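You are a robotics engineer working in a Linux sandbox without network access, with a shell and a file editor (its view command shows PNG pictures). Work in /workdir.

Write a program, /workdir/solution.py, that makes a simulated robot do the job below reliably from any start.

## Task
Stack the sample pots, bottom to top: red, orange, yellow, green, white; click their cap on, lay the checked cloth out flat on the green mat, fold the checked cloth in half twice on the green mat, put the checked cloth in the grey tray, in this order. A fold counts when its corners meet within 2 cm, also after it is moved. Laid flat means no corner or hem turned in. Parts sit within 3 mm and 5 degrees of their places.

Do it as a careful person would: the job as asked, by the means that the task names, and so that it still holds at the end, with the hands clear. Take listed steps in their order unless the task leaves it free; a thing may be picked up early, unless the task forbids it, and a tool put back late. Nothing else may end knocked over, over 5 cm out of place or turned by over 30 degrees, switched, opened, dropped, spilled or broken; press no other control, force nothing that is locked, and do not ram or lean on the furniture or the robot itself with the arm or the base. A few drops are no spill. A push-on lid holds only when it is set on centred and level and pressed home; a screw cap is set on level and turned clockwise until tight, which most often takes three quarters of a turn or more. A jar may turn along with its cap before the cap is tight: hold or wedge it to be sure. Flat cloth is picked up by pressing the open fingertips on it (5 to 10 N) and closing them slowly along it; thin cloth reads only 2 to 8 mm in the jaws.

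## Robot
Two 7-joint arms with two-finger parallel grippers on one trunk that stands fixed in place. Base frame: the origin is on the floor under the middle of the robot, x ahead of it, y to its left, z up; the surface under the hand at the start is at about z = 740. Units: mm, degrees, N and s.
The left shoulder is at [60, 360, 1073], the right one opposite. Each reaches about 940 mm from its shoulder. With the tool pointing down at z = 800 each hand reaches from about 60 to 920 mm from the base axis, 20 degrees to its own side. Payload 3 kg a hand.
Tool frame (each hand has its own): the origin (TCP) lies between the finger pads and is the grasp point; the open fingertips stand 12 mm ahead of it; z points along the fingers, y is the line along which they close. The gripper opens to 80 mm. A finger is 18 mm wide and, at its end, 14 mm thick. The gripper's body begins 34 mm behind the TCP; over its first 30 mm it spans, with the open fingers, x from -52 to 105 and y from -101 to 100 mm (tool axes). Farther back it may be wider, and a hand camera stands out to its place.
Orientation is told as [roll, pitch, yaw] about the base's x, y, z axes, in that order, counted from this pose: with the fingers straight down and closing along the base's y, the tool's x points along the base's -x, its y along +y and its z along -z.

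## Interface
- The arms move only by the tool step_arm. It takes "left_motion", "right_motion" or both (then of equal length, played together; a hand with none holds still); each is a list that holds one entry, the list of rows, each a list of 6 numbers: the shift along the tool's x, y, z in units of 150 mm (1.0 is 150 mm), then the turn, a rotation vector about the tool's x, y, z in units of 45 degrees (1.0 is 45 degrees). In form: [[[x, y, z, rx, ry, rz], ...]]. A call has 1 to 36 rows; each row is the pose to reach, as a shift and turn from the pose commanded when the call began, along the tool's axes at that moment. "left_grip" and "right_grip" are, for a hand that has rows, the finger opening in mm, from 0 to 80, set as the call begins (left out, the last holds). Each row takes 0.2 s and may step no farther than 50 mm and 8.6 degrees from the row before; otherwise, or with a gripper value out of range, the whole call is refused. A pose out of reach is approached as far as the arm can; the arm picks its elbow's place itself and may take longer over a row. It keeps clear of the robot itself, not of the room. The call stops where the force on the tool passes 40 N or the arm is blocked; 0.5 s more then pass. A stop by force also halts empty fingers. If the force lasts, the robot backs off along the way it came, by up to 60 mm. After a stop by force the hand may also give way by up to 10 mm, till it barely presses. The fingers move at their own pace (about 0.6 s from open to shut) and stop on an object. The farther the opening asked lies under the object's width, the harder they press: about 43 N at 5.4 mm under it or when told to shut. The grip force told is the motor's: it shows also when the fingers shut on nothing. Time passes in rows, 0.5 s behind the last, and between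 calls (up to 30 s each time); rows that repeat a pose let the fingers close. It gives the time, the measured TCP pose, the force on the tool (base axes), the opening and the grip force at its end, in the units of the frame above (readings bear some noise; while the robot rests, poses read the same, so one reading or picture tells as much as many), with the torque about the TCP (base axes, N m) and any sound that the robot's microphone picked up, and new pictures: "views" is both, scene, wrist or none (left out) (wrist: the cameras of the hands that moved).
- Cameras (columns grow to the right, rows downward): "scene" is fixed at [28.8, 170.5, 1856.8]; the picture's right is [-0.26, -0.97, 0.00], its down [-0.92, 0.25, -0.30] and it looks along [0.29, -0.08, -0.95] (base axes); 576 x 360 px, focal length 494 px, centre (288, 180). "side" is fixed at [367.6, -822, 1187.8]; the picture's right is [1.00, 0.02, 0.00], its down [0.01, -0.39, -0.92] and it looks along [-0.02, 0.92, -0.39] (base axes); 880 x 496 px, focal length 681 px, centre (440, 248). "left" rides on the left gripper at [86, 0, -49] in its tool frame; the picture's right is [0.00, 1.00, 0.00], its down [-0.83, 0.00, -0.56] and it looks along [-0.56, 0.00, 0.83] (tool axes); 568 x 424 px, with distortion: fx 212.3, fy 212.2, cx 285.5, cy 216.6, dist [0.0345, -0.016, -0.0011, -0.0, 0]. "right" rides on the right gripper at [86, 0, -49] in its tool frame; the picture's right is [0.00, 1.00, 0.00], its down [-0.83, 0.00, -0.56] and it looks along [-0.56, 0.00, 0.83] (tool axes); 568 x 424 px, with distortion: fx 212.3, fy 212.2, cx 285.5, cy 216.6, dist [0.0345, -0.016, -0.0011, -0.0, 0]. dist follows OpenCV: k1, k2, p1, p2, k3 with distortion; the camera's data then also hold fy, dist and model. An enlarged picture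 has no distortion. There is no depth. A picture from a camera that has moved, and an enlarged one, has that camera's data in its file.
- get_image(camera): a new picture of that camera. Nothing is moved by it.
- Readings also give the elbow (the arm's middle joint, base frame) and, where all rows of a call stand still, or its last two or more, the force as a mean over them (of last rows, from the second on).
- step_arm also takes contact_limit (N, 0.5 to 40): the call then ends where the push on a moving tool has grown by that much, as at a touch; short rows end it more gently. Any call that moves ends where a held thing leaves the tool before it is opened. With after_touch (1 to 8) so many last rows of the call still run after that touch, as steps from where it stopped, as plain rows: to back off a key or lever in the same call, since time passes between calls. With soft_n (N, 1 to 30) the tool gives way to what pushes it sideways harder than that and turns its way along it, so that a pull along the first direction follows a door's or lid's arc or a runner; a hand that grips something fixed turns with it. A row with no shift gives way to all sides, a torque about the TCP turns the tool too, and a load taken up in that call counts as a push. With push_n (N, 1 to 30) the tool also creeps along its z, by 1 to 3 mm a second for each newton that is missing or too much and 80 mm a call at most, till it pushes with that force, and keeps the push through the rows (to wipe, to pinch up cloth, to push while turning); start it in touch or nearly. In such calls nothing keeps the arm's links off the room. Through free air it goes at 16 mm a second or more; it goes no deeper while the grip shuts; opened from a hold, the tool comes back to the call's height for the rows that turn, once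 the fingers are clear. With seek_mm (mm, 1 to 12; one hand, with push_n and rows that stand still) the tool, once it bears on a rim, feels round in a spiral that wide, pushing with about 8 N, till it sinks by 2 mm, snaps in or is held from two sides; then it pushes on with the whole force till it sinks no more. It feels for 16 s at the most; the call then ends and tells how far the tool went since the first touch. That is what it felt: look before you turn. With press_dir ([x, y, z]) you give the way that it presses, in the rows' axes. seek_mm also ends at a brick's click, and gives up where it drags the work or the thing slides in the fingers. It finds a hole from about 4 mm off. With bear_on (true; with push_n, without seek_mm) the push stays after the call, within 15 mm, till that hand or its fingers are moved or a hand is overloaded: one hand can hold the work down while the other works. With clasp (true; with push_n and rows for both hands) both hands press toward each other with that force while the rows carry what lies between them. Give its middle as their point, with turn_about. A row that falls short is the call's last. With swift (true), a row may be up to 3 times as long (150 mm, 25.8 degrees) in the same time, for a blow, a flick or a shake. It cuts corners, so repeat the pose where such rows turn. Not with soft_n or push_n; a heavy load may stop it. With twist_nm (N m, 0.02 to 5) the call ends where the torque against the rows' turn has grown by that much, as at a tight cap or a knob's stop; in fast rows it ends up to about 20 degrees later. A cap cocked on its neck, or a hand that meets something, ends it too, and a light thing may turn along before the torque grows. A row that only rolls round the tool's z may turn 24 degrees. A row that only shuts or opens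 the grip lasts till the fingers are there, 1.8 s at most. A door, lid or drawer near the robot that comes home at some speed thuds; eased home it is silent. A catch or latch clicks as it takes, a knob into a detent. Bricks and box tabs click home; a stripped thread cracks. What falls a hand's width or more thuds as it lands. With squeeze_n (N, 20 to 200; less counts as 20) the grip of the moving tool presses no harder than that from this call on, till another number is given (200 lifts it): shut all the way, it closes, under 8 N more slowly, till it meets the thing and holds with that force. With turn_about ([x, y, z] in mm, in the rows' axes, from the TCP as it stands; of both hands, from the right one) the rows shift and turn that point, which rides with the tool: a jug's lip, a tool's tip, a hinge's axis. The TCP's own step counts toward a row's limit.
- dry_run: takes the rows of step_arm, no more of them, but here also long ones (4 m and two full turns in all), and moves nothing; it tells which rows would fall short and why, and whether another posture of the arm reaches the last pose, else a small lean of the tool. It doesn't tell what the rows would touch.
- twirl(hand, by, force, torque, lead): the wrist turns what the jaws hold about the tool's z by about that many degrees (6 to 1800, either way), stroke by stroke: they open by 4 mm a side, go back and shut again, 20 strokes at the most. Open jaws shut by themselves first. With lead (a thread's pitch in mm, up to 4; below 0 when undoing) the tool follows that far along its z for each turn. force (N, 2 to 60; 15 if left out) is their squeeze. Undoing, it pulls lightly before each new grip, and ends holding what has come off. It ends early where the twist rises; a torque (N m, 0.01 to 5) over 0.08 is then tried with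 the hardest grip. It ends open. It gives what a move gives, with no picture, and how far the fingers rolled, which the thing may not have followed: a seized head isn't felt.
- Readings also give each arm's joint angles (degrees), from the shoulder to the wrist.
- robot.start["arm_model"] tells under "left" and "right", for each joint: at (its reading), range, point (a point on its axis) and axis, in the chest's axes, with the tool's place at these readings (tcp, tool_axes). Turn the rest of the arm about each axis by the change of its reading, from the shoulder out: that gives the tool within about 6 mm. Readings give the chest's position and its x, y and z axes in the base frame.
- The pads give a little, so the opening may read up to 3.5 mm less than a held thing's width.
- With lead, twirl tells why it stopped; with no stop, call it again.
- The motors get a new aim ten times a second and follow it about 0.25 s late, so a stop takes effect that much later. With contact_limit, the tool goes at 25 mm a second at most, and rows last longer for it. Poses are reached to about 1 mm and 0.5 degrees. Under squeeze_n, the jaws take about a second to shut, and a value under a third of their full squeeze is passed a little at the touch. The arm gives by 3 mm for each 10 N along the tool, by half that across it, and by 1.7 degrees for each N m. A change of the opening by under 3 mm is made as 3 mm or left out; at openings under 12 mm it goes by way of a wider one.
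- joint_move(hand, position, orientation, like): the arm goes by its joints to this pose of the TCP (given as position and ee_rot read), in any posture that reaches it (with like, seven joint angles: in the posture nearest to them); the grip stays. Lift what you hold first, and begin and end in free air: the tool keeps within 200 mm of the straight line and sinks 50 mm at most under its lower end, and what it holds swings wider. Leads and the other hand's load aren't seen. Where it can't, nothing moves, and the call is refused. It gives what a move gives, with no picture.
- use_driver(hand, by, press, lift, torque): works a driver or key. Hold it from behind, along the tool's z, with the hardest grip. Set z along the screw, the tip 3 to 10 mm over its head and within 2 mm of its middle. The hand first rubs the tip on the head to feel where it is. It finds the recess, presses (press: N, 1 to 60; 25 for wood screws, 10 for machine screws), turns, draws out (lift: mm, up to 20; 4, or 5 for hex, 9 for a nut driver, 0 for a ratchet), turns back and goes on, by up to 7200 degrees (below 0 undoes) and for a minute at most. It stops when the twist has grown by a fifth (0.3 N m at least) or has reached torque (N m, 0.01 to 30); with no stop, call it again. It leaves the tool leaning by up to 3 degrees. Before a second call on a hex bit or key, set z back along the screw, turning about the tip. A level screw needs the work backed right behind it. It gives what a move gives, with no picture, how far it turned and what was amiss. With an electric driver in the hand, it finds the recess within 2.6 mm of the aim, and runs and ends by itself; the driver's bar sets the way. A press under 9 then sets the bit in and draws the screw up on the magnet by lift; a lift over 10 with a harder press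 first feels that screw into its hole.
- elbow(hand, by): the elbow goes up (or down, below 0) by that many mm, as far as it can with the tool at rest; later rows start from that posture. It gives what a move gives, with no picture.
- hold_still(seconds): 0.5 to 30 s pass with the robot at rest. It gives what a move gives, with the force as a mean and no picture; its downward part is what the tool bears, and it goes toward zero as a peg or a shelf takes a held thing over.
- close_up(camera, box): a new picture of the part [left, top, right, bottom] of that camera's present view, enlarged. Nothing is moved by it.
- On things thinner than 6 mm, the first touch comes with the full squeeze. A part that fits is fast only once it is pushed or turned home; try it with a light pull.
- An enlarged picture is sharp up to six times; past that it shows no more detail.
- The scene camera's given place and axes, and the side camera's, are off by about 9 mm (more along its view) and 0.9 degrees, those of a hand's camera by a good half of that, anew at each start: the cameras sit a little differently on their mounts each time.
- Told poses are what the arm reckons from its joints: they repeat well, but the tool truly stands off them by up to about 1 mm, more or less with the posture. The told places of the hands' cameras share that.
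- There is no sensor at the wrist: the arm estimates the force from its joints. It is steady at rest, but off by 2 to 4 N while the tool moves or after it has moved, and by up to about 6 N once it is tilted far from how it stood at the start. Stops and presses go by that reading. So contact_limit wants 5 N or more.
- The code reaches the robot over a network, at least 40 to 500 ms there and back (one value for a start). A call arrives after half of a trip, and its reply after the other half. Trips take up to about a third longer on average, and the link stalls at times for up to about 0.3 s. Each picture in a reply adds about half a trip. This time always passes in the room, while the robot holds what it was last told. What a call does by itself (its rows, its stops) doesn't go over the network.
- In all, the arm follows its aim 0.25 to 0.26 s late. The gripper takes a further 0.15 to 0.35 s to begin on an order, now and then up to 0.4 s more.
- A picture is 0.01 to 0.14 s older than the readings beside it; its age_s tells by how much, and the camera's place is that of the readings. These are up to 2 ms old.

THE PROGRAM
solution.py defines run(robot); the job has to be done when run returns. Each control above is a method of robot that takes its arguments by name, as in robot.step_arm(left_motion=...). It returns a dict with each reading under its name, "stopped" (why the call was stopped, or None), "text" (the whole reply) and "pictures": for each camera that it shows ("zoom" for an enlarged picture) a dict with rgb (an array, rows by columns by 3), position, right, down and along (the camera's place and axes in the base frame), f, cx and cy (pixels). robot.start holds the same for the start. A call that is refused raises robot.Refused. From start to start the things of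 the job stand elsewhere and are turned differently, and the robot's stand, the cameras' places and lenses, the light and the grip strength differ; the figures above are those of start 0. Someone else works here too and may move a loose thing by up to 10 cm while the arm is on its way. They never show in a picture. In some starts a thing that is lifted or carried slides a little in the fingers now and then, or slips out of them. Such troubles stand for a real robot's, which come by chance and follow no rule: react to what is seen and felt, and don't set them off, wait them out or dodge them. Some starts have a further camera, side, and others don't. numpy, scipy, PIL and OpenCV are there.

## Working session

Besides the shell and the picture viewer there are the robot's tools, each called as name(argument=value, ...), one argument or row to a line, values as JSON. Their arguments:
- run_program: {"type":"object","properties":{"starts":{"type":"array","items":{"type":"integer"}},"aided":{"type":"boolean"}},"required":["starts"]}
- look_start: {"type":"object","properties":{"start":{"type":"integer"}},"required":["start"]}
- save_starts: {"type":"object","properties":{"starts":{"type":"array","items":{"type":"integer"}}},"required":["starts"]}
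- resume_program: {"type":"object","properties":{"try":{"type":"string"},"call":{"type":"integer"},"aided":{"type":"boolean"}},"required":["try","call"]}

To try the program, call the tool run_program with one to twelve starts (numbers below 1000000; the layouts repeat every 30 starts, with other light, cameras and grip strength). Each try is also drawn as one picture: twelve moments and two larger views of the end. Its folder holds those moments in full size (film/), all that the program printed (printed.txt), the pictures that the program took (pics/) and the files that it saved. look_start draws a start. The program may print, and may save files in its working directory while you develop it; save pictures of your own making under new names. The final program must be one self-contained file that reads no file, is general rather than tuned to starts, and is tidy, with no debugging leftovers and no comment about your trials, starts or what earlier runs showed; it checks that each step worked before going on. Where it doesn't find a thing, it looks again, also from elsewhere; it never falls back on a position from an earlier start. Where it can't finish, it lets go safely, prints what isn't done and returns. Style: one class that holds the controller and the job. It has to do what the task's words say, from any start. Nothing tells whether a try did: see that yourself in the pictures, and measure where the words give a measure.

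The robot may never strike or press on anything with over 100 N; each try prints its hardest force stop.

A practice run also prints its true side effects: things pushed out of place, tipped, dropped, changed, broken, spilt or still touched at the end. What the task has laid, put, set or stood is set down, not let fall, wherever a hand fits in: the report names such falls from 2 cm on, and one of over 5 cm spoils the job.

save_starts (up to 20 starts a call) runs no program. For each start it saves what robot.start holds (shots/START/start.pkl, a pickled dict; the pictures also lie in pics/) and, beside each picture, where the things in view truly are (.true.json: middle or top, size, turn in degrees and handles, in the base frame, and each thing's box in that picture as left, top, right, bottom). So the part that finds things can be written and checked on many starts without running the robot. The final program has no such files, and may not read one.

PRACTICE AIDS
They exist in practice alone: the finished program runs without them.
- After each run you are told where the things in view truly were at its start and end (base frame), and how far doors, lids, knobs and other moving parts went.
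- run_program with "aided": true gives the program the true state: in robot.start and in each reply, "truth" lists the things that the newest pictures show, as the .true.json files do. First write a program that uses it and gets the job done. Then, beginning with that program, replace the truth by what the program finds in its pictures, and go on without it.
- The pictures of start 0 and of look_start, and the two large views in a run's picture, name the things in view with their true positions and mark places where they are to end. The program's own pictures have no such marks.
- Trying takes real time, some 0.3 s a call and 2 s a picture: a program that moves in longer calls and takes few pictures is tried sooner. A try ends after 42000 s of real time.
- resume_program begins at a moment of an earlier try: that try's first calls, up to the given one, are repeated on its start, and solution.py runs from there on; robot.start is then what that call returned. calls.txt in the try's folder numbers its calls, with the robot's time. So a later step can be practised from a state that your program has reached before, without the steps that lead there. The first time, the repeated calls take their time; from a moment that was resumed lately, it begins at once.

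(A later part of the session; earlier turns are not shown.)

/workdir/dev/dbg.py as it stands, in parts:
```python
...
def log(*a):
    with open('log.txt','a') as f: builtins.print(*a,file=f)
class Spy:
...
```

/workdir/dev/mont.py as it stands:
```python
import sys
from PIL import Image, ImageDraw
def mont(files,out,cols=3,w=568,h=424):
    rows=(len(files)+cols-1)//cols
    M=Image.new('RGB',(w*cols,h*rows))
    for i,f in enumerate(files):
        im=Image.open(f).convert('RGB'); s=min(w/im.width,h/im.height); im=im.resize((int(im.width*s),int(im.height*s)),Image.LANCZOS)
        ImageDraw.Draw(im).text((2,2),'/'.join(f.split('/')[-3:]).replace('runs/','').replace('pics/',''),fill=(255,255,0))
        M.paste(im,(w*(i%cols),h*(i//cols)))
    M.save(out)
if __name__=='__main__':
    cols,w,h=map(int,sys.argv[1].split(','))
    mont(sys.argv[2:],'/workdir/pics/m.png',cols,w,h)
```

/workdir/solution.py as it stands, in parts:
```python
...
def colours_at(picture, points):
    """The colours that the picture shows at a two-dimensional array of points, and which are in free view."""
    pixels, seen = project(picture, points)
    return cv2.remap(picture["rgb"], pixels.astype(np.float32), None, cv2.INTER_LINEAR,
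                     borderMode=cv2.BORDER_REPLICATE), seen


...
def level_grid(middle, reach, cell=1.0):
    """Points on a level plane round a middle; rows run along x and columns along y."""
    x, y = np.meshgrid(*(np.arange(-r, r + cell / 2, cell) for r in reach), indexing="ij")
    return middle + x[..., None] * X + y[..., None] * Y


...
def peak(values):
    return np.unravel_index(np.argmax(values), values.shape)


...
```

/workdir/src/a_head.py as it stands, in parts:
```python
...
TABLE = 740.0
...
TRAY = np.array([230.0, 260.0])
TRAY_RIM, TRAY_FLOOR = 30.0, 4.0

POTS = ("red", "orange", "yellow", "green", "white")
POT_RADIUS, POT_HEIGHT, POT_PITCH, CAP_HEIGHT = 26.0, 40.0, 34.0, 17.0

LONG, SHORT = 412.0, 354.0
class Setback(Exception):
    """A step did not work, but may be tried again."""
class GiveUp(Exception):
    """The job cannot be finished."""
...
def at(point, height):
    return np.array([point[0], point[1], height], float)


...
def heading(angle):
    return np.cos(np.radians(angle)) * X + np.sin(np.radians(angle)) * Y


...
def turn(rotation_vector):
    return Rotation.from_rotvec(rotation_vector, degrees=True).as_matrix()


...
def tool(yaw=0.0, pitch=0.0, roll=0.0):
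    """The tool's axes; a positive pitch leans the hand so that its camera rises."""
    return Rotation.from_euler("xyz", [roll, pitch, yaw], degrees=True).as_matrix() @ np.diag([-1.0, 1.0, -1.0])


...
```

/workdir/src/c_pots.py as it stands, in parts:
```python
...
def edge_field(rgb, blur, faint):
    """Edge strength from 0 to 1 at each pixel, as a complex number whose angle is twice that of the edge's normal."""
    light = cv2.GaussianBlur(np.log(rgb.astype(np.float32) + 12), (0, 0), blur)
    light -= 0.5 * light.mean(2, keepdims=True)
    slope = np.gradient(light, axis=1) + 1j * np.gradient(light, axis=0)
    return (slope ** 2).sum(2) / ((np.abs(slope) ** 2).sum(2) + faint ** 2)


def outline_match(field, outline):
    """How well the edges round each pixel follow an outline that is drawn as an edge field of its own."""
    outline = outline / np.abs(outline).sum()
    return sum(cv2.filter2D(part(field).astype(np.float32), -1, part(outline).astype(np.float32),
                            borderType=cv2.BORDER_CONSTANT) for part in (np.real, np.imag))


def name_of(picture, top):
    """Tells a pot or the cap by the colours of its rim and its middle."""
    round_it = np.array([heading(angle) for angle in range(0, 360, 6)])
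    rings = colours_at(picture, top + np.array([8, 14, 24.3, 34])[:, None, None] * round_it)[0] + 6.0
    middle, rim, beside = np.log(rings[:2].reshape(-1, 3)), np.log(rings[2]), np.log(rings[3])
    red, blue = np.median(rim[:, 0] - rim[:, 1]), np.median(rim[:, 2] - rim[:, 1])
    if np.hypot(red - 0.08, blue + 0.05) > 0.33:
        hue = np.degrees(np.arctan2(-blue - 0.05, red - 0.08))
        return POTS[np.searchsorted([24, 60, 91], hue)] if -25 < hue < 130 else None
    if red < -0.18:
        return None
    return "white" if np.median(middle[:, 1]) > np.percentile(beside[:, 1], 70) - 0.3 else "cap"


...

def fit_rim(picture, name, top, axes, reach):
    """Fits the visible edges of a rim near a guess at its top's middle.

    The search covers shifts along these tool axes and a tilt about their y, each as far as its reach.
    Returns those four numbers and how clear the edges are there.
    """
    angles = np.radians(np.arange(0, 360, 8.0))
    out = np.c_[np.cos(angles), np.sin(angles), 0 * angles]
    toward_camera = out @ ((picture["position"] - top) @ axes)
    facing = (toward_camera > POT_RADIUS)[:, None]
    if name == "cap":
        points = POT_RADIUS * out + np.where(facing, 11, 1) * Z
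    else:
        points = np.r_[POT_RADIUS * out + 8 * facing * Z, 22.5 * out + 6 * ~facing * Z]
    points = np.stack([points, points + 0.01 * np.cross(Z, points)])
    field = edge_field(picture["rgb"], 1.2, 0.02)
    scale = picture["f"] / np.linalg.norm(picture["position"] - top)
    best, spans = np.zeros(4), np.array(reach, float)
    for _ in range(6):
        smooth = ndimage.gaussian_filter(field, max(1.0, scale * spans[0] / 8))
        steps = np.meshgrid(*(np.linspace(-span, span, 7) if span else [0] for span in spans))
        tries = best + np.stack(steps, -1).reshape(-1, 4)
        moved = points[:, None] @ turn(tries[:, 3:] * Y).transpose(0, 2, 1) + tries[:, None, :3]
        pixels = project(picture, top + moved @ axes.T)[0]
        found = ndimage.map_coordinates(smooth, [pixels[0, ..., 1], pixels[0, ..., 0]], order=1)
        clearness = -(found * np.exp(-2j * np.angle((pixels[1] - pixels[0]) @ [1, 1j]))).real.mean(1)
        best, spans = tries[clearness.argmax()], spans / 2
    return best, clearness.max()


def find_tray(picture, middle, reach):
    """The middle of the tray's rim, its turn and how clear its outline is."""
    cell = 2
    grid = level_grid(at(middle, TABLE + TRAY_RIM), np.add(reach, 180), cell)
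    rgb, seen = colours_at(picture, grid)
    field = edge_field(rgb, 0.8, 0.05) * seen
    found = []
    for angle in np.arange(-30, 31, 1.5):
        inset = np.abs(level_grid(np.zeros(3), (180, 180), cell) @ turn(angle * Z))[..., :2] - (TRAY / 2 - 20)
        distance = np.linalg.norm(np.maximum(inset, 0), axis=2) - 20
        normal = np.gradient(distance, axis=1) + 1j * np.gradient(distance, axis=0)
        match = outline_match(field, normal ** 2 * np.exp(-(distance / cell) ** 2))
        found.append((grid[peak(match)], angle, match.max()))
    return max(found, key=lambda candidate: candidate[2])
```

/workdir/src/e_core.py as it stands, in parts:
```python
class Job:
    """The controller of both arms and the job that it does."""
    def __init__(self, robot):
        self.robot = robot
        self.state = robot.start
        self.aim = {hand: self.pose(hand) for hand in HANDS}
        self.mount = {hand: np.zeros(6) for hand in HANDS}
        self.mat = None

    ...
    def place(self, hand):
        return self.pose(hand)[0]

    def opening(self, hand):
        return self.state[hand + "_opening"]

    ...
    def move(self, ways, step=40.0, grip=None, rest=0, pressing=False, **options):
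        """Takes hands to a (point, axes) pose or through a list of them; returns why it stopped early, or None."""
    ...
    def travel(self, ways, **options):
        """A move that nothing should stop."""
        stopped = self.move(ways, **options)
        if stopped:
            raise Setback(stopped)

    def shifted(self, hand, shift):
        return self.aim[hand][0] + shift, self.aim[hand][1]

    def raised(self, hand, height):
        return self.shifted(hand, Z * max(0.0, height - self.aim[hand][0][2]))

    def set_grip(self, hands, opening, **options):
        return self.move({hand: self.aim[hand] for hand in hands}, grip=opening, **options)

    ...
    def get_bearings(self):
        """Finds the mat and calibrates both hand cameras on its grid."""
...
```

```bash
cd /workdir && python3 - <<'E'
import re
s=open('src/c_pots.py').read()
a=s.index('def name_of'); b=s.index('def fit_rim')
s=s[:a]+'''def looks_of(picture, top):
    """How red and how blue the rim round a top is, and how much lighter its middle is than what lies beside it."""
    round_it = np.array([heading(angle) for angle in range(0, 360, 6)])
    rings = np.log(colours_at(picture, top + np.array([8, 14, 24.3, 34])[:, None, None] * round_it)[0] + 6.0)
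    red, blue = np.median(rings[2][:, [0, 2]] - rings[2][:, [1]], axis=0)
    return np.array([red, blue, np.median(rings[:2, :, 1]) - np.percentile(rings[3, :, 1], 70)])


def find_rims(picture, middle, reach):
    """The round tops of a pot's size on the level of the middle, the clearest first."""
    grid = level_grid(middle, np.add(reach, POT_RADIUS + 4))
    rgb, seen = colours_at(picture, grid)
    offset = np.arange(-30, 31)[None, :] + 1j * np.arange(-30, 31)[:, None]
    ring = np.exp(2j * np.angle(offset) - (np.abs(offset) - POT_RADIUS) ** 2)
    match = outline_match(edge_field(rgb, 0.8, 0.03) * seen, ring)
    peaks = (match > 0.62) & (match == ndimage.maximum_filter(match, 61))
    return list(grid[peaks][np.argsort(-match[peaks])])


def find_parts(picture, middle, reach):
    """The top and the rim's tint of each pot, and of the cap, that stands on the level of the middle."""
    for height in (POT_HEIGHT, CAP_HEIGHT):
        for top in find_rims(picture, middle + height * Z, reach):
            *tint, lightness = looks_of(picture, top)
            black = lightness < -0.3 and np.linalg.norm(np.subtract(tint, TINTS["cap"])) < 0.3
            if black == (height == CAP_HEIGHT):
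                yield top, np.array([*tint, 2.0 * black])


def name_parts(parts, names):
    """Gives these names to the parts whose tints suit them best when all are taken together."""
    if not parts:
        return {}
    misfit = np.array([[np.linalg.norm(tint - [*TINTS[name], 2.0 * (name == "cap")]) for _, tint in parts]
                       for name in names])
    return {names[row]: parts[col][0] for row, col in zip(*optimize.linear_sum_assignment(np.minimum(misfit, 0.5) ** 2))
            if misfit[row, col] < 0.5}


'''+s[b:]
a=s.index('def find_tray')
s=s[:a]+'''def outside_tray(points, middle, angle):
    """How far points lie outside the tray's rim, seen from above; negative within it."""
    inset = np.abs((points - middle) @ turn(angle * Z))[..., :2] - (TRAY / 2 - 20)
    return np.linalg.norm(np.maximum(inset, 0), axis=-1) + np.minimum(inset.max(-1), 0) - 20


def find_tray(picture, middle, reach):
    """The middle of the tray's rim and its turn, or None."""
    cell = 2
    grid = level_grid(at(middle, TABLE + TRAY_RIM), np.add(reach, 180), cell)
    rgb, seen = colours_at(picture, grid)
    field = edge_field(rgb, 0.8, 0.05) * seen
    best, clearest = None, 0.22
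    for angle in np.arange(-30, 31, 1.5):
        distance = outside_tray(level_grid(0 * Z, (180, 180), cell), 0 * Z, angle)
        normal = (np.gradient(distance, axis=1) + 1j * np.gradient(distance, axis=0)) / cell
        match = outline_match(field, normal ** 2 * np.exp(-(distance / cell) ** 2))
        if match.max() > clearest:
            best, clearest = (grid[peak(match)], angle), match.max()
    return best


'''
open('src/c_pots.py','w').write(s)
s=open('src/a_head.py').read()
s=s.replace('''POTS = ("red", "orange", "yellow", "green", "white")
POT_RADIUS, POT_HEIGHT, POT_PITCH, CAP_HEIGHT = 26.0, 40.0, 34.0, 17.0
''','''# The parts of the stack from the bottom up, with the logarithms of red and blue over green on their rims.
TINTS = {"red": (1.0, 0.0), "orange": (0.45, -0.5), "yellow": (0.1, -0.7), "green": (-0.1, -0.75),
         "white": (0.1, -0.15), "cap": (0.05, -0.05)}
POT_RADIUS, POT_HEIGHT, CAP_HEIGHT, NESTING = 26.0, 40.0, 17.0, 6.0
''')
open('src/a_head.py','w').write(s)
E
cat > src/f_pots.py <<'E'
    # The pots

    def survey_spots(self):
        """Brings the right hand's camera over one part of the table after the other, and yields their middles."""
        for x, y in ((420, -400), (600, -440), (400, -200), (340, -470)):
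            middle = at((x, self.mat[1] + y), TABLE)
            self.travel({"right": [self.raised("right", 990), (middle + [60, -20, 300], tool(0, 28))]}, grip=80)
            yield middle

    def locate_tray(self):
        for _ in self.survey_spots():
            self.tray = find_tray(self.picture("right"), self.mat + [75, -440, 0], (130, 130))
            if self.tray:
                return
        raise GiveUp("the grey tray was not found")

    def locate_parts(self, names):
        """The tops of the parts that are still loose; the first of the names has to be among them."""
        parts = []
        for middle in self.survey_spots():
            for top, tint in find_parts(self.picture("right", [130, 20, 440, 250]), middle, (200, 260)):
                known = [other for other, _ in parts] + self.stack[:1]
                if all(np.linalg.norm((top - other)[:2]) > 45 for other in known):
                    parts.append((top + TRAY_FLOOR * Z * (outside_tray(top, *self.tray) < 0), tint))
            tops = name_parts(parts, names)
            if len(tops) == len(names):
                return tops
        raise Setback("not all loose pots were found")

    def room_round(self, points, tops):
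        """How far these points are from the tray's rim and from the pots with these tops."""
        return min([np.abs(outside_tray(points, *self.tray) + 3).min() - 3]
                   + [np.linalg.norm((points - top)[..., :2], axis=-1).min() - POT_RADIUS for top in tops])

    def sight(self, name, top, axes):
        """Measures a top from close by, always from the same place beside it so that errors cancel."""
        self.travel({"right": (top - 50 * axes[:, 0] + 70 * Z, axes)})
        picture = self.picture("right", [175, 60, 395, 225])
        rims = find_rims(picture, top, (12, 12))
        if not rims or np.linalg.norm(rims[0] - top) > 12:
            raise Setback(f"the {name} part is not where it was")
        return rims[0] + axes @ fit_rim(picture, name, rims[0], axes, (3, 3, 0, 0))[0][:3]

    def take_part(self, name, top, others):
        """Grips a part by its rim, with the fingers where there is room for them, and lifts it over the others."""
        fingers = np.array([(x, y, 0) for x in (-9, 9) for y in (-50, -33, 33, 50)])
        yaws = sorted(range(-75, 91, 15), key=abs)
        axes = tool(max(yaws, key=lambda yaw: min(10, self.room_round(top + fingers @ tool(yaw).T, others))))
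        top = self.sight(name, top, axes)
        grasp = top + GRIP_HEIGHT[name == "cap"] * Z
        self.travel({"right": [(top + 45 * Z, axes), (top + 18 * Z, axes)]}, step=25, grip=64, squeeze_n=40)
        self.travel({"right": (grasp, axes)}, step=4, contact_limit=8)
        self.set_grip(["right"], 0, rest=3)
        if abs(self.opening("right") - 2 * POT_RADIUS + 1) > 3:
            raise Setback(f"the {name} part is not in the jaws")
        self.travel({"right": (top + 52 * Z + (grasp - top), axes)}, step=15)
        return grasp, axes

    def lower_part(self, seat, axes):
        """Lowers the held part until it bears; returns how far above its seat the hand then is."""
        self.travel({"right": [(at(seat, self.aim["right"][0][2]), axes), (seat + 18 * Z, axes)]}, step=20)
        stopped = self.move({"right": (seat - 6 * Z, axes)}, step=1.5, contact_limit=6)
        if not stopped or self.opening("right") < 40:
            raise Setback("the part did not come to bear")
        return self.place("right")[2] - seat[2]

    def release_part(self):
        self.set_grip(["right"], 66, rest=2)
        self.travel({"right": self.shifted("right", 50 * Z)}, step=20)

    def add_part(self, names):
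        """Puts the first of the loose parts on the stack, which is built behind the tray, out of the cloth's way."""
        name, stack_axes = names[0], tool(-50)
        tops = self.locate_parts(names)
        top = tops.pop(name)
        if self.stack:
            goal = self.stack[-1] + ((CAP_HEIGHT if name == "cap" else POT_HEIGHT) - NESTING) * Z
        else:
            sites = [at((x, self.mat[1] + y), TABLE + POT_HEIGHT) for y in (-515, -400) for x in (755, 780)]
            goal = max(sites, key=lambda site: min(60, self.room_round(site, tops.values())))
        grasp, axes = self.take_part(name, top, tops.values())
        lifted, beside = self.aim["right"], goal - 110 * X
        self.travel({"right": [(at(beside, lifted[0][2]), stack_axes), (beside + 50 * Z, stack_axes)]}, step=30)
        if self.stack:
            self.stack[-1] = self.sight("pot", self.stack[-1], stack_axes)
            goal = at(self.stack[-1], goal[2])
        short = self.lower_part(goal + GRIP_HEIGHT[name == "cap"] * Z, stack_axes)
        log('short', short)
        if name == "cap":
            self.move({"right": self.shifted("right", -16 * Z)}, step=1.5, contact_limit=32)
            log(self.state["text"])
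        self.release_part()
        seen = self.sight(name, goal, stack_axes)
        log('placed', name, seen - goal)
        self.stack.append(seen)

    def stack_pots(self):
        self.locate_tray()
        names = list(TINTS)
        for index in range(len(names)):
            for _ in range(5):
                try:
                    self.add_part(names[index:])
                    break
                except Setback as reason:
                    log('SETBACK', reason)
                    self.release_part()
            else:
                raise GiveUp(f"the {names[index]} part could not be stacked")

E
sed -i 's/^POT_RADIUS, POT_HEIGHT, CAP_HEIGHT, NESTING.*/&\nGRIP_HEIGHT = (-8.0, 2.5)   # of the TCP over the top of a pot and of the cap/' src/a_head.py
sed -i 's/^        self.mat = None/        self.mat = self.tray = None\n        self.stack = []/' src/e_core.py
cat > dev/mk.sh <<'E'
# usage: sh dev/mk.sh <<EOF  (run function on stdin)
cd /workdir; cat src/[a-y]_*.py dev/dbg.py - > solution.py; python3 -m py_compile solution.py && rm -rf __pycache__
E
sh dev/mk.sh <<'E'
def run(robot):
    j=Job(Spy(robot)); j.get_bearings(); T=j.robot.truth
    try: j.stack_pots()
    finally:
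        for k,t in T.items():
            if 'pot' in k: log(k,t['centre'],t['foot_top_z'],t['tilt'])
E
```

```text
(no output)
```

run_program(
  starts=[3,11,17],
  aided=true,
)

```text
start 3: the program ran to its end; ended at 193 s after 121 calls; force stops 0; side effects: none; picture: runs/025_start3/film.png
truly, at the start (base frame, mm): red sample pot middle [404.0, -155.0, 760.0], turned -146.0 degrees; orange sample pot middle [307.0, -307.0, 760.0], turned 158.0 degrees; yellow sample pot middle [388.0, -306.0, 760.0], turned -86.0 degrees; green sample pot middle [391.0, -233.0, 760.0], turned -90.0 degrees; white sample pot middle [314.0, -147.0, 760.0], turned 46.0 degrees; black pot cap middle [311.0, -230.0, 748.0], turned 179.0 degrees; checked cloth middle [459.0, 93.0, 766.0], its own corners [[442.0, 54.0, 741.0], [490.0, -5.0, 743.0], [411.0, 74.0, 766.0], [412.0, 249.0, 741.0]], 16% lying open; green mat top [498.0, 195.0, 740.0], turned -90.0 degrees; grey tray top [573.0, -245.0, 744.0], turned -90.0 degrees; grey tray middle [573.0, -245.0, 755.0], turned -90.0 degrees
truly, at the end (base frame, mm): red sample pot middle [758.0, -334.0, 760.0], turned -121.0 degrees; orange sample pot middle [758.0, -334.0, 794.0], turned 77.0 degrees; yellow sample pot middle [759.0, -335.0, 828.0], turned -91.0 degrees; green sample pot middle [760.0, -335.0, 862.0], turned -139.0 degrees; white sample pot middle [760.0, -334.0, 896.0], turned -3.0 degrees; black pot cap middle [760.0, -334.0, 919.0], turned 129.0 degrees; checked cloth middle [459.0, 93.0, 766.0], its own corners [[442.0, 54.0, 741.0], [490.0, -5.0, 743.0], [411.0, 74.0, 766.0], [412.0, 249.0, 741.0]], 16% lying open; green mat top [498.0, 195.0, 740.0], turned -90.0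 degrees; grey tray top [573.0, -245.0, 744.0], turned -90.0 degrees; grey tray middle [573.0, -245.0, 755.0], turned -90.0 degrees; yellow t-shirt middle [392.0, 644.0, 770.0], its own corners (two of the hem, then the upper outer ends) [[314.0, 665.0, 742.0], [380.0, 616.0, 744.0], [379.0, 559.0, 741.0], [337.0, 734.0, 741.0]], the middle of its top edge [490.0, 620.0, 749.0], 17% lying open

start 11: the program ran to its end; ended at 213 s after 130 calls; force stops 0; side effects: none; picture: runs/025_start11/film.png
truly, at the start (base frame, mm): red sample pot middle [389.0, 85.0, 760.0], turned 9.0 degrees; orange sample pot middle [332.0, -127.0, 760.0], turned 19.0 degrees; yellow sample pot middle [414.0, -115.0, 760.0], turned 77.0 degrees; green sample pot middle [395.0, -20.0, 760.0], turned -93.0 degrees; white sample pot middle [312.0, 87.0, 760.0], turned -88.0 degrees; black pot cap middle [297.0, 5.0, 748.0], turned 179.0 degrees; checked cloth middle [515.0, 342.0, 766.0], its own corners [[478.0, 311.0, 741.0], [527.0, 231.0, 744.0], [480.0, 369.0, 741.0], [505.0, 519.0, 741.0]], 18% lying open; green mat top [498.0, 395.0, 740.0], turned -90.0 degrees; grey tray top [573.0, -45.0, 744.0], turned -90.0 degrees; grey tray middle [573.0, -45.0, 755.0], turned -90.0 degrees
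truly, at the end (base frame, mm): red sample pot middle [754.0, -115.0, 760.0], turned -41.0 degrees; orange sample pot middle [754.0, -115.0, 794.0], turned -31.0 degrees; yellow sample pot middle [755.0, -116.0, 828.0], turned 27.0 degrees; green sample pot middle [756.0, -116.0, 862.0], turned -143.0 degrees; white sample pot middle [756.0, -116.0, 896.0], turned -151.0 degrees; black pot cap middle [756.0, -116.0, 919.0], turned 122.0 degrees; checked cloth middle [515.0, 342.0, 766.0], its own corners [[478.0, 311.0, 741.0], [527.0, 231.0, 744.0], [480.0, 369.0, 741.0], [505.0, 519.0, 741.0]], 18% lying open; green mat top [498.0, 395.0, 740.0], turned -90.0 degrees; grey tray top [573.0, -45.0, 744.0], turned -90.0 degrees; grey tray middle [573.0, -45.0, 755.0], turned -90.0 degrees; yellow t-shirt middle [392.0, 844.0, 770.0], its own corners (two of the hem, then the upper outer ends) [[314.0, 865.0, 742.0], [381.0, 816.0, 744.0], [380.0, 759.0, 741.0], [337.0, 934.0, 741.0]], the middle of its top edge [490.0, 820.0, 749.0], 17% lying open

start 17: the program ran to its end; ended at 207 s after 121 calls; force stops 0; side effects: none; picture: runs/025_start17/film.png
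truly, at the start (base frame, mm): red sample pot middle [358.0, 24.0, 760.0], turned 55.0 degrees; orange sample pot middle [312.0, -261.0, 760.0], turned -86.0 degrees; yellow sample pot middle [401.0, -260.0, 760.0], turned 1.0 degrees; green sample pot middle [390.0, -76.0, 760.0], turned 138.0 degrees; white sample pot middle [299.0, -64.0, 760.0], turned 115.0 degrees; black pot cap middle [351.0, -175.0, 748.0], turned 33.0 degrees; checked cloth middle [454.0, 191.0, 763.0], its own corners [[422.0, 160.0, 741.0], [488.0, 89.0, 752.0], [403.0, 173.0, 741.0], [408.0, 360.0, 741.0]], 18% lying open; green mat top [498.0, 245.0, 740.0], turned -90.0 degrees; grey tray top [573.0, -195.0, 744.0], turned -90.0 degrees; grey tray middle [573.0, -195.0, 755.0], turned -90.0 degrees
truly, at the end (base frame, mm): red sample pot middle [756.0, -271.0, 760.0], turned 5.0 degrees; orange sample pot middle [756.0, -271.0, 794.0], turned -136.0 degrees; yellow sample pot middle [757.0, -271.0, 828.0], turned -49.0 degrees; green sample pot middle [758.0, -272.0, 862.0], turned 89.0 degrees; white sample pot middle [758.0, -272.0, 896.0], turned 65.0 degrees; black pot cap middle [758.0, -272.0, 919.0], turned -17.0 degrees; checked cloth middle [454.0, 191.0, 763.0], its own corners [[422.0, 160.0, 741.0], [488.0, 89.0, 752.0], [403.0, 173.0, 741.0], [408.0, 360.0, 741.0]], 18% lying open; green mat top [498.0, 245.0, 740.0], turned -90.0 degrees; grey tray top [573.0, -195.0, 744.0], turned -90.0 degrees; grey tray middle [573.0, -195.0, 755.0], turned -90.0 degrees; yellow t-shirt middle [392.0, 694.0, 770.0], its own corners (two of the hem, then the upper outer ends) [[314.0, 715.0, 742.0], [380.0, 666.0, 744.0], [379.0, 609.0, 741.0], [337.0, 784.0, 741.0]], the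 middle of its top edge [490.0, 670.0, 749.0], 17% lying open
```

```bash
cd /workdir && for d in runs/025_*; do echo $d; grep -n -E "short|placed|SETBACK|left the tool|reach|sound|click" $d/log.txt | cut -c1-220; done; tail -42 runs/025_start3/log.txt | cut -c1-200; sed -n 10,32p runs/025_start3/log.txt | cut -c1-200
```

```text
runs/025_start11
21:short -0.2999999999999545
25:placed red [-0.5  0.1  0. ]
36:short 0.8999999999999773
40:placed orange [-0.  -0.4  0. ]
51:short -0.10000000000002274
55:placed yellow [ 0.3 -0.6  0. ]
66:short -0.39999999999997726
70:placed green [0.5 0.1 0. ]
81:short 0.6000000000000227
85:placed white [ 0.4 -0.6  0. ]
91:SETBACK the cap part is not in the jaws
104:short 1.8999999999999773
130:placed cap [ 1.1 -0.1  0. ]
runs/025_start17
21:short 0.20000000000004547
25:placed red [0.6 0.9 0. ]
36:short -0.10000000000002274
40:placed orange [-0.2 -0.4  0. ]
51:short 0.0
55:placed yellow [ 0.7 -0.3  0. ]
66:short -0.20000000000004547
70:placed green [ 0.  -0.3  0. ]
81:short 0.20000000000004547
85:placed white [-0.1  0.4  0. ]
96:short 2.5
122:placed cap [ 1.9 -0.4  0. ]
runs/025_start3
21:short 4.100000000000023
25:placed red [ 1.3 -0.7  0. ]
28:#40 64.2 take_part<add_part r[ 309.4 -307.2  832. ] [ 0.2  0.  30.2] F-0.5 o63.8 j3=90 right hand out of reach, : row 3 (row 3: joint 4 at its end (1 is at the shoulder); short by 6.0 mm and 0.0 degrees)
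36:short 4.5
40:placed orange [ 0.8 -1.7  0. ]
51:short 4.100000000000023
55:placed yellow [ 1.  -2.2  0. ]
66:short 3.6000000000000227
70:placed green [ 1.  -0.9  0. ]
81:short 4.899999999999977
85:placed white [-0.5  0.7  0. ]
96:short 7.2000000000000455
122:placed cap [1.2 0.4 0. ]
#106 168.1 sight<take_part r[ 362.7 -230.8  832.2] [0.1 0.3 0. ] F-0.2 o79.8 j3=96 
#108 169.9 take_part<add_part r[ 307.6 -231.2  780. ] [0.1 0.4 0. ] F0.6 o63.8 j3=108 
#109 171.3 take_part<add_part r[ 308.  -231.3  764.8] [0.  0.4 0. ] F0.9 o63.8 j3=112 
#110 173.2 take_part<add_part r[ 308.  -231.2  764.8] [0.  0.4 0. ] F0.8 o50.5 j3=112 
#111 174.6 take_part<add_part r[ 308.  -231.9  816.9] [0.  0.3 0. ] F0.2 o50.5 j3=100 
#112 178.8 add_part<stack_pots r[ 649.7 -334.1  977.6] [ -0.4   0.1 -49.7] F0.1 o50.5 j3=86 
#113 180.4 sight<add_part r[ 792.2 -372.1  985.5] [ -0.3   0.  -49.7] F-0.3 o50.5 j3=94 
#115 182.2 lower_part<add_part r[ 759.2 -334.   947.1] [ -0.3   0.1 -49.7] F-0.2 o50.5 j3=94 
#116 184.9 lower_part<add_part r[ 759.2 -333.7  936.7] [ -0.2  -0.1 -49.7] F0.4 o50.5 j3=95 stopped in row 10 (right hand): 
short 7.2000000000000455
#117 187.7 add_part<stack_pots r[ 759.9 -334.4  933.8] [  0.   -0.6 -49.6] F24.1 o50.2 j3=95 heard: snap
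time_s: 187.7
left_position: [498.9, 434.6, 1050.2]
left_ee_rot: [-0.2, -0.3, -0.2]
left_force: [1.3, 0.4, -0.5]
left_moment: [0.27, 0.3, 0.17]
left_opening: 80.2
left_gripper_force: 0.1
left_joint angles: [-10.9, -16.2, 1.2, 139.7, 0.6, 56.3, -10.3]
left_elbow: [51.9, 357.0, 1398.9]
right_position: [759.9, -334.4, 933.8]
right_ee_rot: [0.0, -0.6, -49.6]
right_force: [-0.1, 0.9, 24.1]
right_moment: [-0.08, 0.21, -0.02]
right_opening: 50.2
right_gripper_force: 23.0
right_joint angles: [-126.9, -75.9, 95.2, 84.5, 75.2, 85.8, 19.3]
right_elbow: [311.1, -163.0, 1143.0]
right joints allow a turn about the tool's z of: [100.0, -230.0]
chest position: [-0.6, 0.3, 1073.0]
chest axes: [[1.0, 0.0, 0.0007], [0.0, 1.0, -0.0003], [-0.0007, 0.0003, 1.0]]
heard: snap
#118 190.2 release_part<add_part r[ 759.9 -334.5  933.9] [  0.   -0.6 -49.6] F0.2 o66.1 j3=95 
#119 191.4 release_part<add_part r[ 759.8 -334.6  970.3] [ -0.2   0.1 -49.7] F-0.6 o66.1 j3=93 
#120 192.6 sight<add_part r[ 791.5 -373.   997.7] [ -0.2   0.1 -50.2] F-0.6 o66.1 j3=94 
placed cap [1.2 0.4 0. ]
red sample pot [758.0, -334.0, 760.0] [740.0, 780.0] 0
orange sample pot [758.0, -334.0, 794.0] [774.0, 814.0] 0
yellow sample pot [759.0, -335.0, 828.0] [808.0, 848.0] 0
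green sample pot [760.0, -335.0, 862.0] [842.0, 882.0] 0
white sample pot [760.0, -334.0, 896.0] [876.0, 916.0] 0
black pot cap [760.0, -334.0, 919.0] [910.0, 927.0] 0
#18 28.5 park<get_bearings r[ 480.7 -294.6 1050.4] [-0.1 -0.2 -0.2] F-0.2 o80.2 j3=-6 
#19 31.1 survey_spots<locate_tray r[ 480.3 -236.5 1040.3] [ 0.  28.1  0.1] F-0.1 o80.2 j3=-4 
#21 32.9 survey_spots<locate_parts r[ 480.3 -236.6 1040.2] [ 0.  28.1  0.1] F-0.2 o80.2 j3=-4 
#23 35.8 sight<take_part r[ 418.2 -204.1  853.8] [  0.2   0.2 -75.2] F0.3 o80.2 j3=5 
#25 37.6 take_part<add_part r[ 404.8 -153.1  802.3] [ -0.1   0.1 -75.1] F0.4 o63.8 j3=6 
#26 39.6 take_part<add_part r[ 405.4 -153.2  776.3] [ -0.1   0.1 -75.1] F-0.8 o63.8 j3=-2 
#27 41.5 take_part<add_part r[ 405.3 -153.3  776.4] [  0.    0.1 -75.1] F-0.9 o50.9 j3=-3 
#28 43.6 take_part<add_part r[ 404.8 -152.4  828. ] [ -0.1   0.1 -75.1] F0.4 o50.9 j3=-5 
#29 46.5 add_part<stack_pots r[ 645.3 -330.3  830.1] [ -0.1  -0.1 -50.1] F-1.2 o50.9 j3=-6 
#30 48.7 lower_part<add_part r[ 755.4 -330.7  789.9] [  0.   -0.1 -50.2] F-1.2 o50.9 j3=-6 
#31 51.9 lower_part<add_part r[ 755.7 -330.8  776.1] [  0.   -0.1 -50.2] F0.5 o50.9 j3=-6 stopped in row 13 (right hand): 
short 4.100000000000023
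#32 53.3 release_part<add_part r[ 755.8 -330.8  776.1] [  0.   -0.1 -50.2] F0.4 o65.7 j3=-6 
#33 54.5 release_part<add_part r[ 754.5 -331.1  825.7] [ -0.1  -0.1 -50.2] F-0.1 o65.7 j3=-6 
#34 55.6 sight<add_part r[ 787.1 -368.8  850. ] [ -0.1   0.1 -49.6] F-0.2 o65.7 j3=-6 
placed red [ 1.3 -0.7  0. ]
#36 59.3 survey_spots<locate_parts r[ 479.3 -236.7 1041.2] [-0.1 27.9  0.2] F0.0 o79.8 j3=4 
#38 61.4 sight<take_part r[ 351.  -283.4  854.7] [ 0.3  0.  30.3] F0.1 o79.8 j3=7 
#40 64.2 take_part<add_part r[ 309.4 -307.2  832. ] [ 0.2  0.  30.2] F-0.5 o63.8 j3=90 right hand out of reach, : row 3 (row 3: joint 4 at its end (1 is at the shoulder); short by 6.0 mm and 0.0 degre
#41 67.9 take_part<add_part r[ 306.3 -307.6  775.9] [ 0.1  0.  30.2] F-1.1 o63.8 j3=110 
#42 69.7 take_part<add_part r[ 306.2 -307.5  775.9] [ 0.2  0.1 29.7] F-0.7 o51.3 j3=110 
#43 71.2 take_part<add_part r[ 307.8 -307.4  827.9] [ 0.1  0.  30. ] F-0.2 o51.3 j3=92 
#44 74.6 add_part<stack_pots r[ 643.6 -331.6  864.2] [  0.   -0.3 -49.9] F-1.0 o51.3 j3=102 
```

```bash
cd /workdir && sed -n 86,106p runs/025_start11/log.txt | cut -c1-200; grep -h "#117\|#126" runs/025_*/log.txt | cut -c1-200; ls runs/025_start3/pics | head -40; python3 dev/mont.py 3,568,424 runs/025_start3/pics/009_* runs/025_start11/pics/009_*png runs/025_start17/pics/009_*png 2>&1 | tail -1
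```

```text
#104 170.7 survey_spots<locate_parts r[ 478.9  -20.  1040.7] [-0.4 28.2 -0.2] F1.3 o80.0 j3=5 
#106 173.1 sight<take_part r[347.6   3.7 827.8] [-0.1 -0.1  0.3] F1.1 o80.0 j3=7 
#108 175.0 take_part<add_part r[295.6   4.7 775.7] [-0.2  0.1  0. ] F0.3 o64.0 j3=6 
#109 176.5 take_part<add_part r[295.5   4.1 760.4] [-0.2  0.1  0. ] F1.6 o64.0 j3=4 
#110 178.5 take_part<add_part r[295.5   4.1 760.3] [-0.2  0.1  0. ] F1.7 o0.0 j3=4 
SETBACK the cap part is not in the jaws
#111 180.3 release_part<stack_pots r[295.5   4.1 760.3] [-0.2  0.1  0. ] F1.6 o65.8 j3=4 
#112 181.6 release_part<stack_pots r[296.1   3.6 810. ] [-0.2  0.1  0. ] F-0.2 o65.8 j3=8 
#113 184.2 survey_spots<locate_parts r[ 479.4  -19.8 1040.8] [-0.2 28.2  0. ] F2.1 o79.7 j3=-1 
#115 186.6 sight<take_part r[412.1  17.9 828.3] [-0.2  0.1 -0.1] F1.3 o79.7 j3=-3 
#117 188.5 take_part<add_part r[361.3  18.1 775.6] [-0.2  0.2 -0.1] F0.4 o63.7 j3=-2 
#118 190.2 take_part<add_part r[361.4  18.6 760.1] [-0.2  0.2 -0.1] F1.6 o63.7 j3=-2 
#119 192.0 take_part<add_part r[361.5  18.6 760.1] [-0.2  0.2 -0.1] F1.8 o50.7 j3=-2 
#120 193.4 take_part<add_part r[361.   18.7 811.8] [-0.2  0.2 -0.1] F0.3 o50.7 j3=-2 
#121 197.5 add_part<stack_pots r[ 644.  -116.6  977.8] [ -0.1  -0.1 -49.9] F-0.4 o50.7 j3=-17 
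#122 199.7 sight<add_part r[ 786.9 -154.   986.7] [ -0.1  -0.1 -49.9] F0.0 o50.7 j3=-18 
#124 201.6 lower_part<add_part r[ 754.6 -116.4  948. ] [  0.   -0.1 -49.9] F2.1 o50.7 j3=-17 
#125 205.4 lower_part<add_part r[ 754.5 -115.9  931.4] [ -0.1   0.  -49.9] F1.6 o50.7 j3=-17 stopped in row 16 (right hand): 
short 1.8999999999999773
#126 208.2 add_part<stack_pots r[ 755.8 -115.9  929.2] [  0.6  -0.4 -49.9] F22.7 o50.9 j3=-17 heard: snap
time_s: 208.2
#117 188.5 take_part<add_part r[361.3  18.1 775.6] [-0.2  0.2 -0.1] F0.4 o63.7 j3=-2 
#126 208.2 add_part<stack_pots r[ 755.8 -115.9  929.2] [  0.6  -0.4 -49.9] F22.7 o50.9 j3=-17 heard: snap
#117 201.5 add_part<stack_pots r[ 756.7 -271.6  930.8] [  0.1  -0.1 -50. ] F27.0 o50.6 j3=113 heard: snap
#117 187.7 add_part<stack_pots r[ 759.9 -334.4  933.8] [  0.   -0.6 -49.6] F24.1 o50.2 j3=95 heard: snap
000_left.json
000_left.png
000_right.json
000_right.png
000_scene.json
000_scene.png
000_side.json
000_side.png
002_left.json
002_left.png
004_left.json
004_left.png
007_left.json
007_left.png
009_left.json
009_left.png
012_left.json
012_left.png
016_right.json
016_right.png
018_right.json
018_right.png
021_right.json
021_right.png
025_right.json
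025_right.png
027_zoom.json
027_zoom.png
029_zoom.json
029_zoom.png
044_zoom.json
044_zoom.png
046_zoom.json
046_zoom.png
049_zoom.json
049_zoom.png
058_zoom.json
058_zoom.png
065_zoom.json
065_zoom.png
PIL.UnidentifiedImageError: cannot identify image file 'runs/025_start3/pics/009_left.json'
```

```bash
cd /workdir && python3 dev/mont.py 3,568,424 runs/025_start3/pics/025_right.png runs/025_start11/pics/025_right.png runs/025_start17/pics/025_right.png; cat runs/025_start3/pics/025_right.json
```

```text
{"position": [427.9, -236.6, 1124.7], "right": [-0.0019, 1.0, -0.0017], "down": [0.9943, 0.0021, 0.1065], "along": [0.1066, -0.0015, -0.9944], "f": 212.3, "cx": 285.5, "cy": 216.6, "fy": 212.2, "dist": [0.0345, -0.016, -0.0011, -0.0, 0], "model": "radial", "age_s": 0.032}
```

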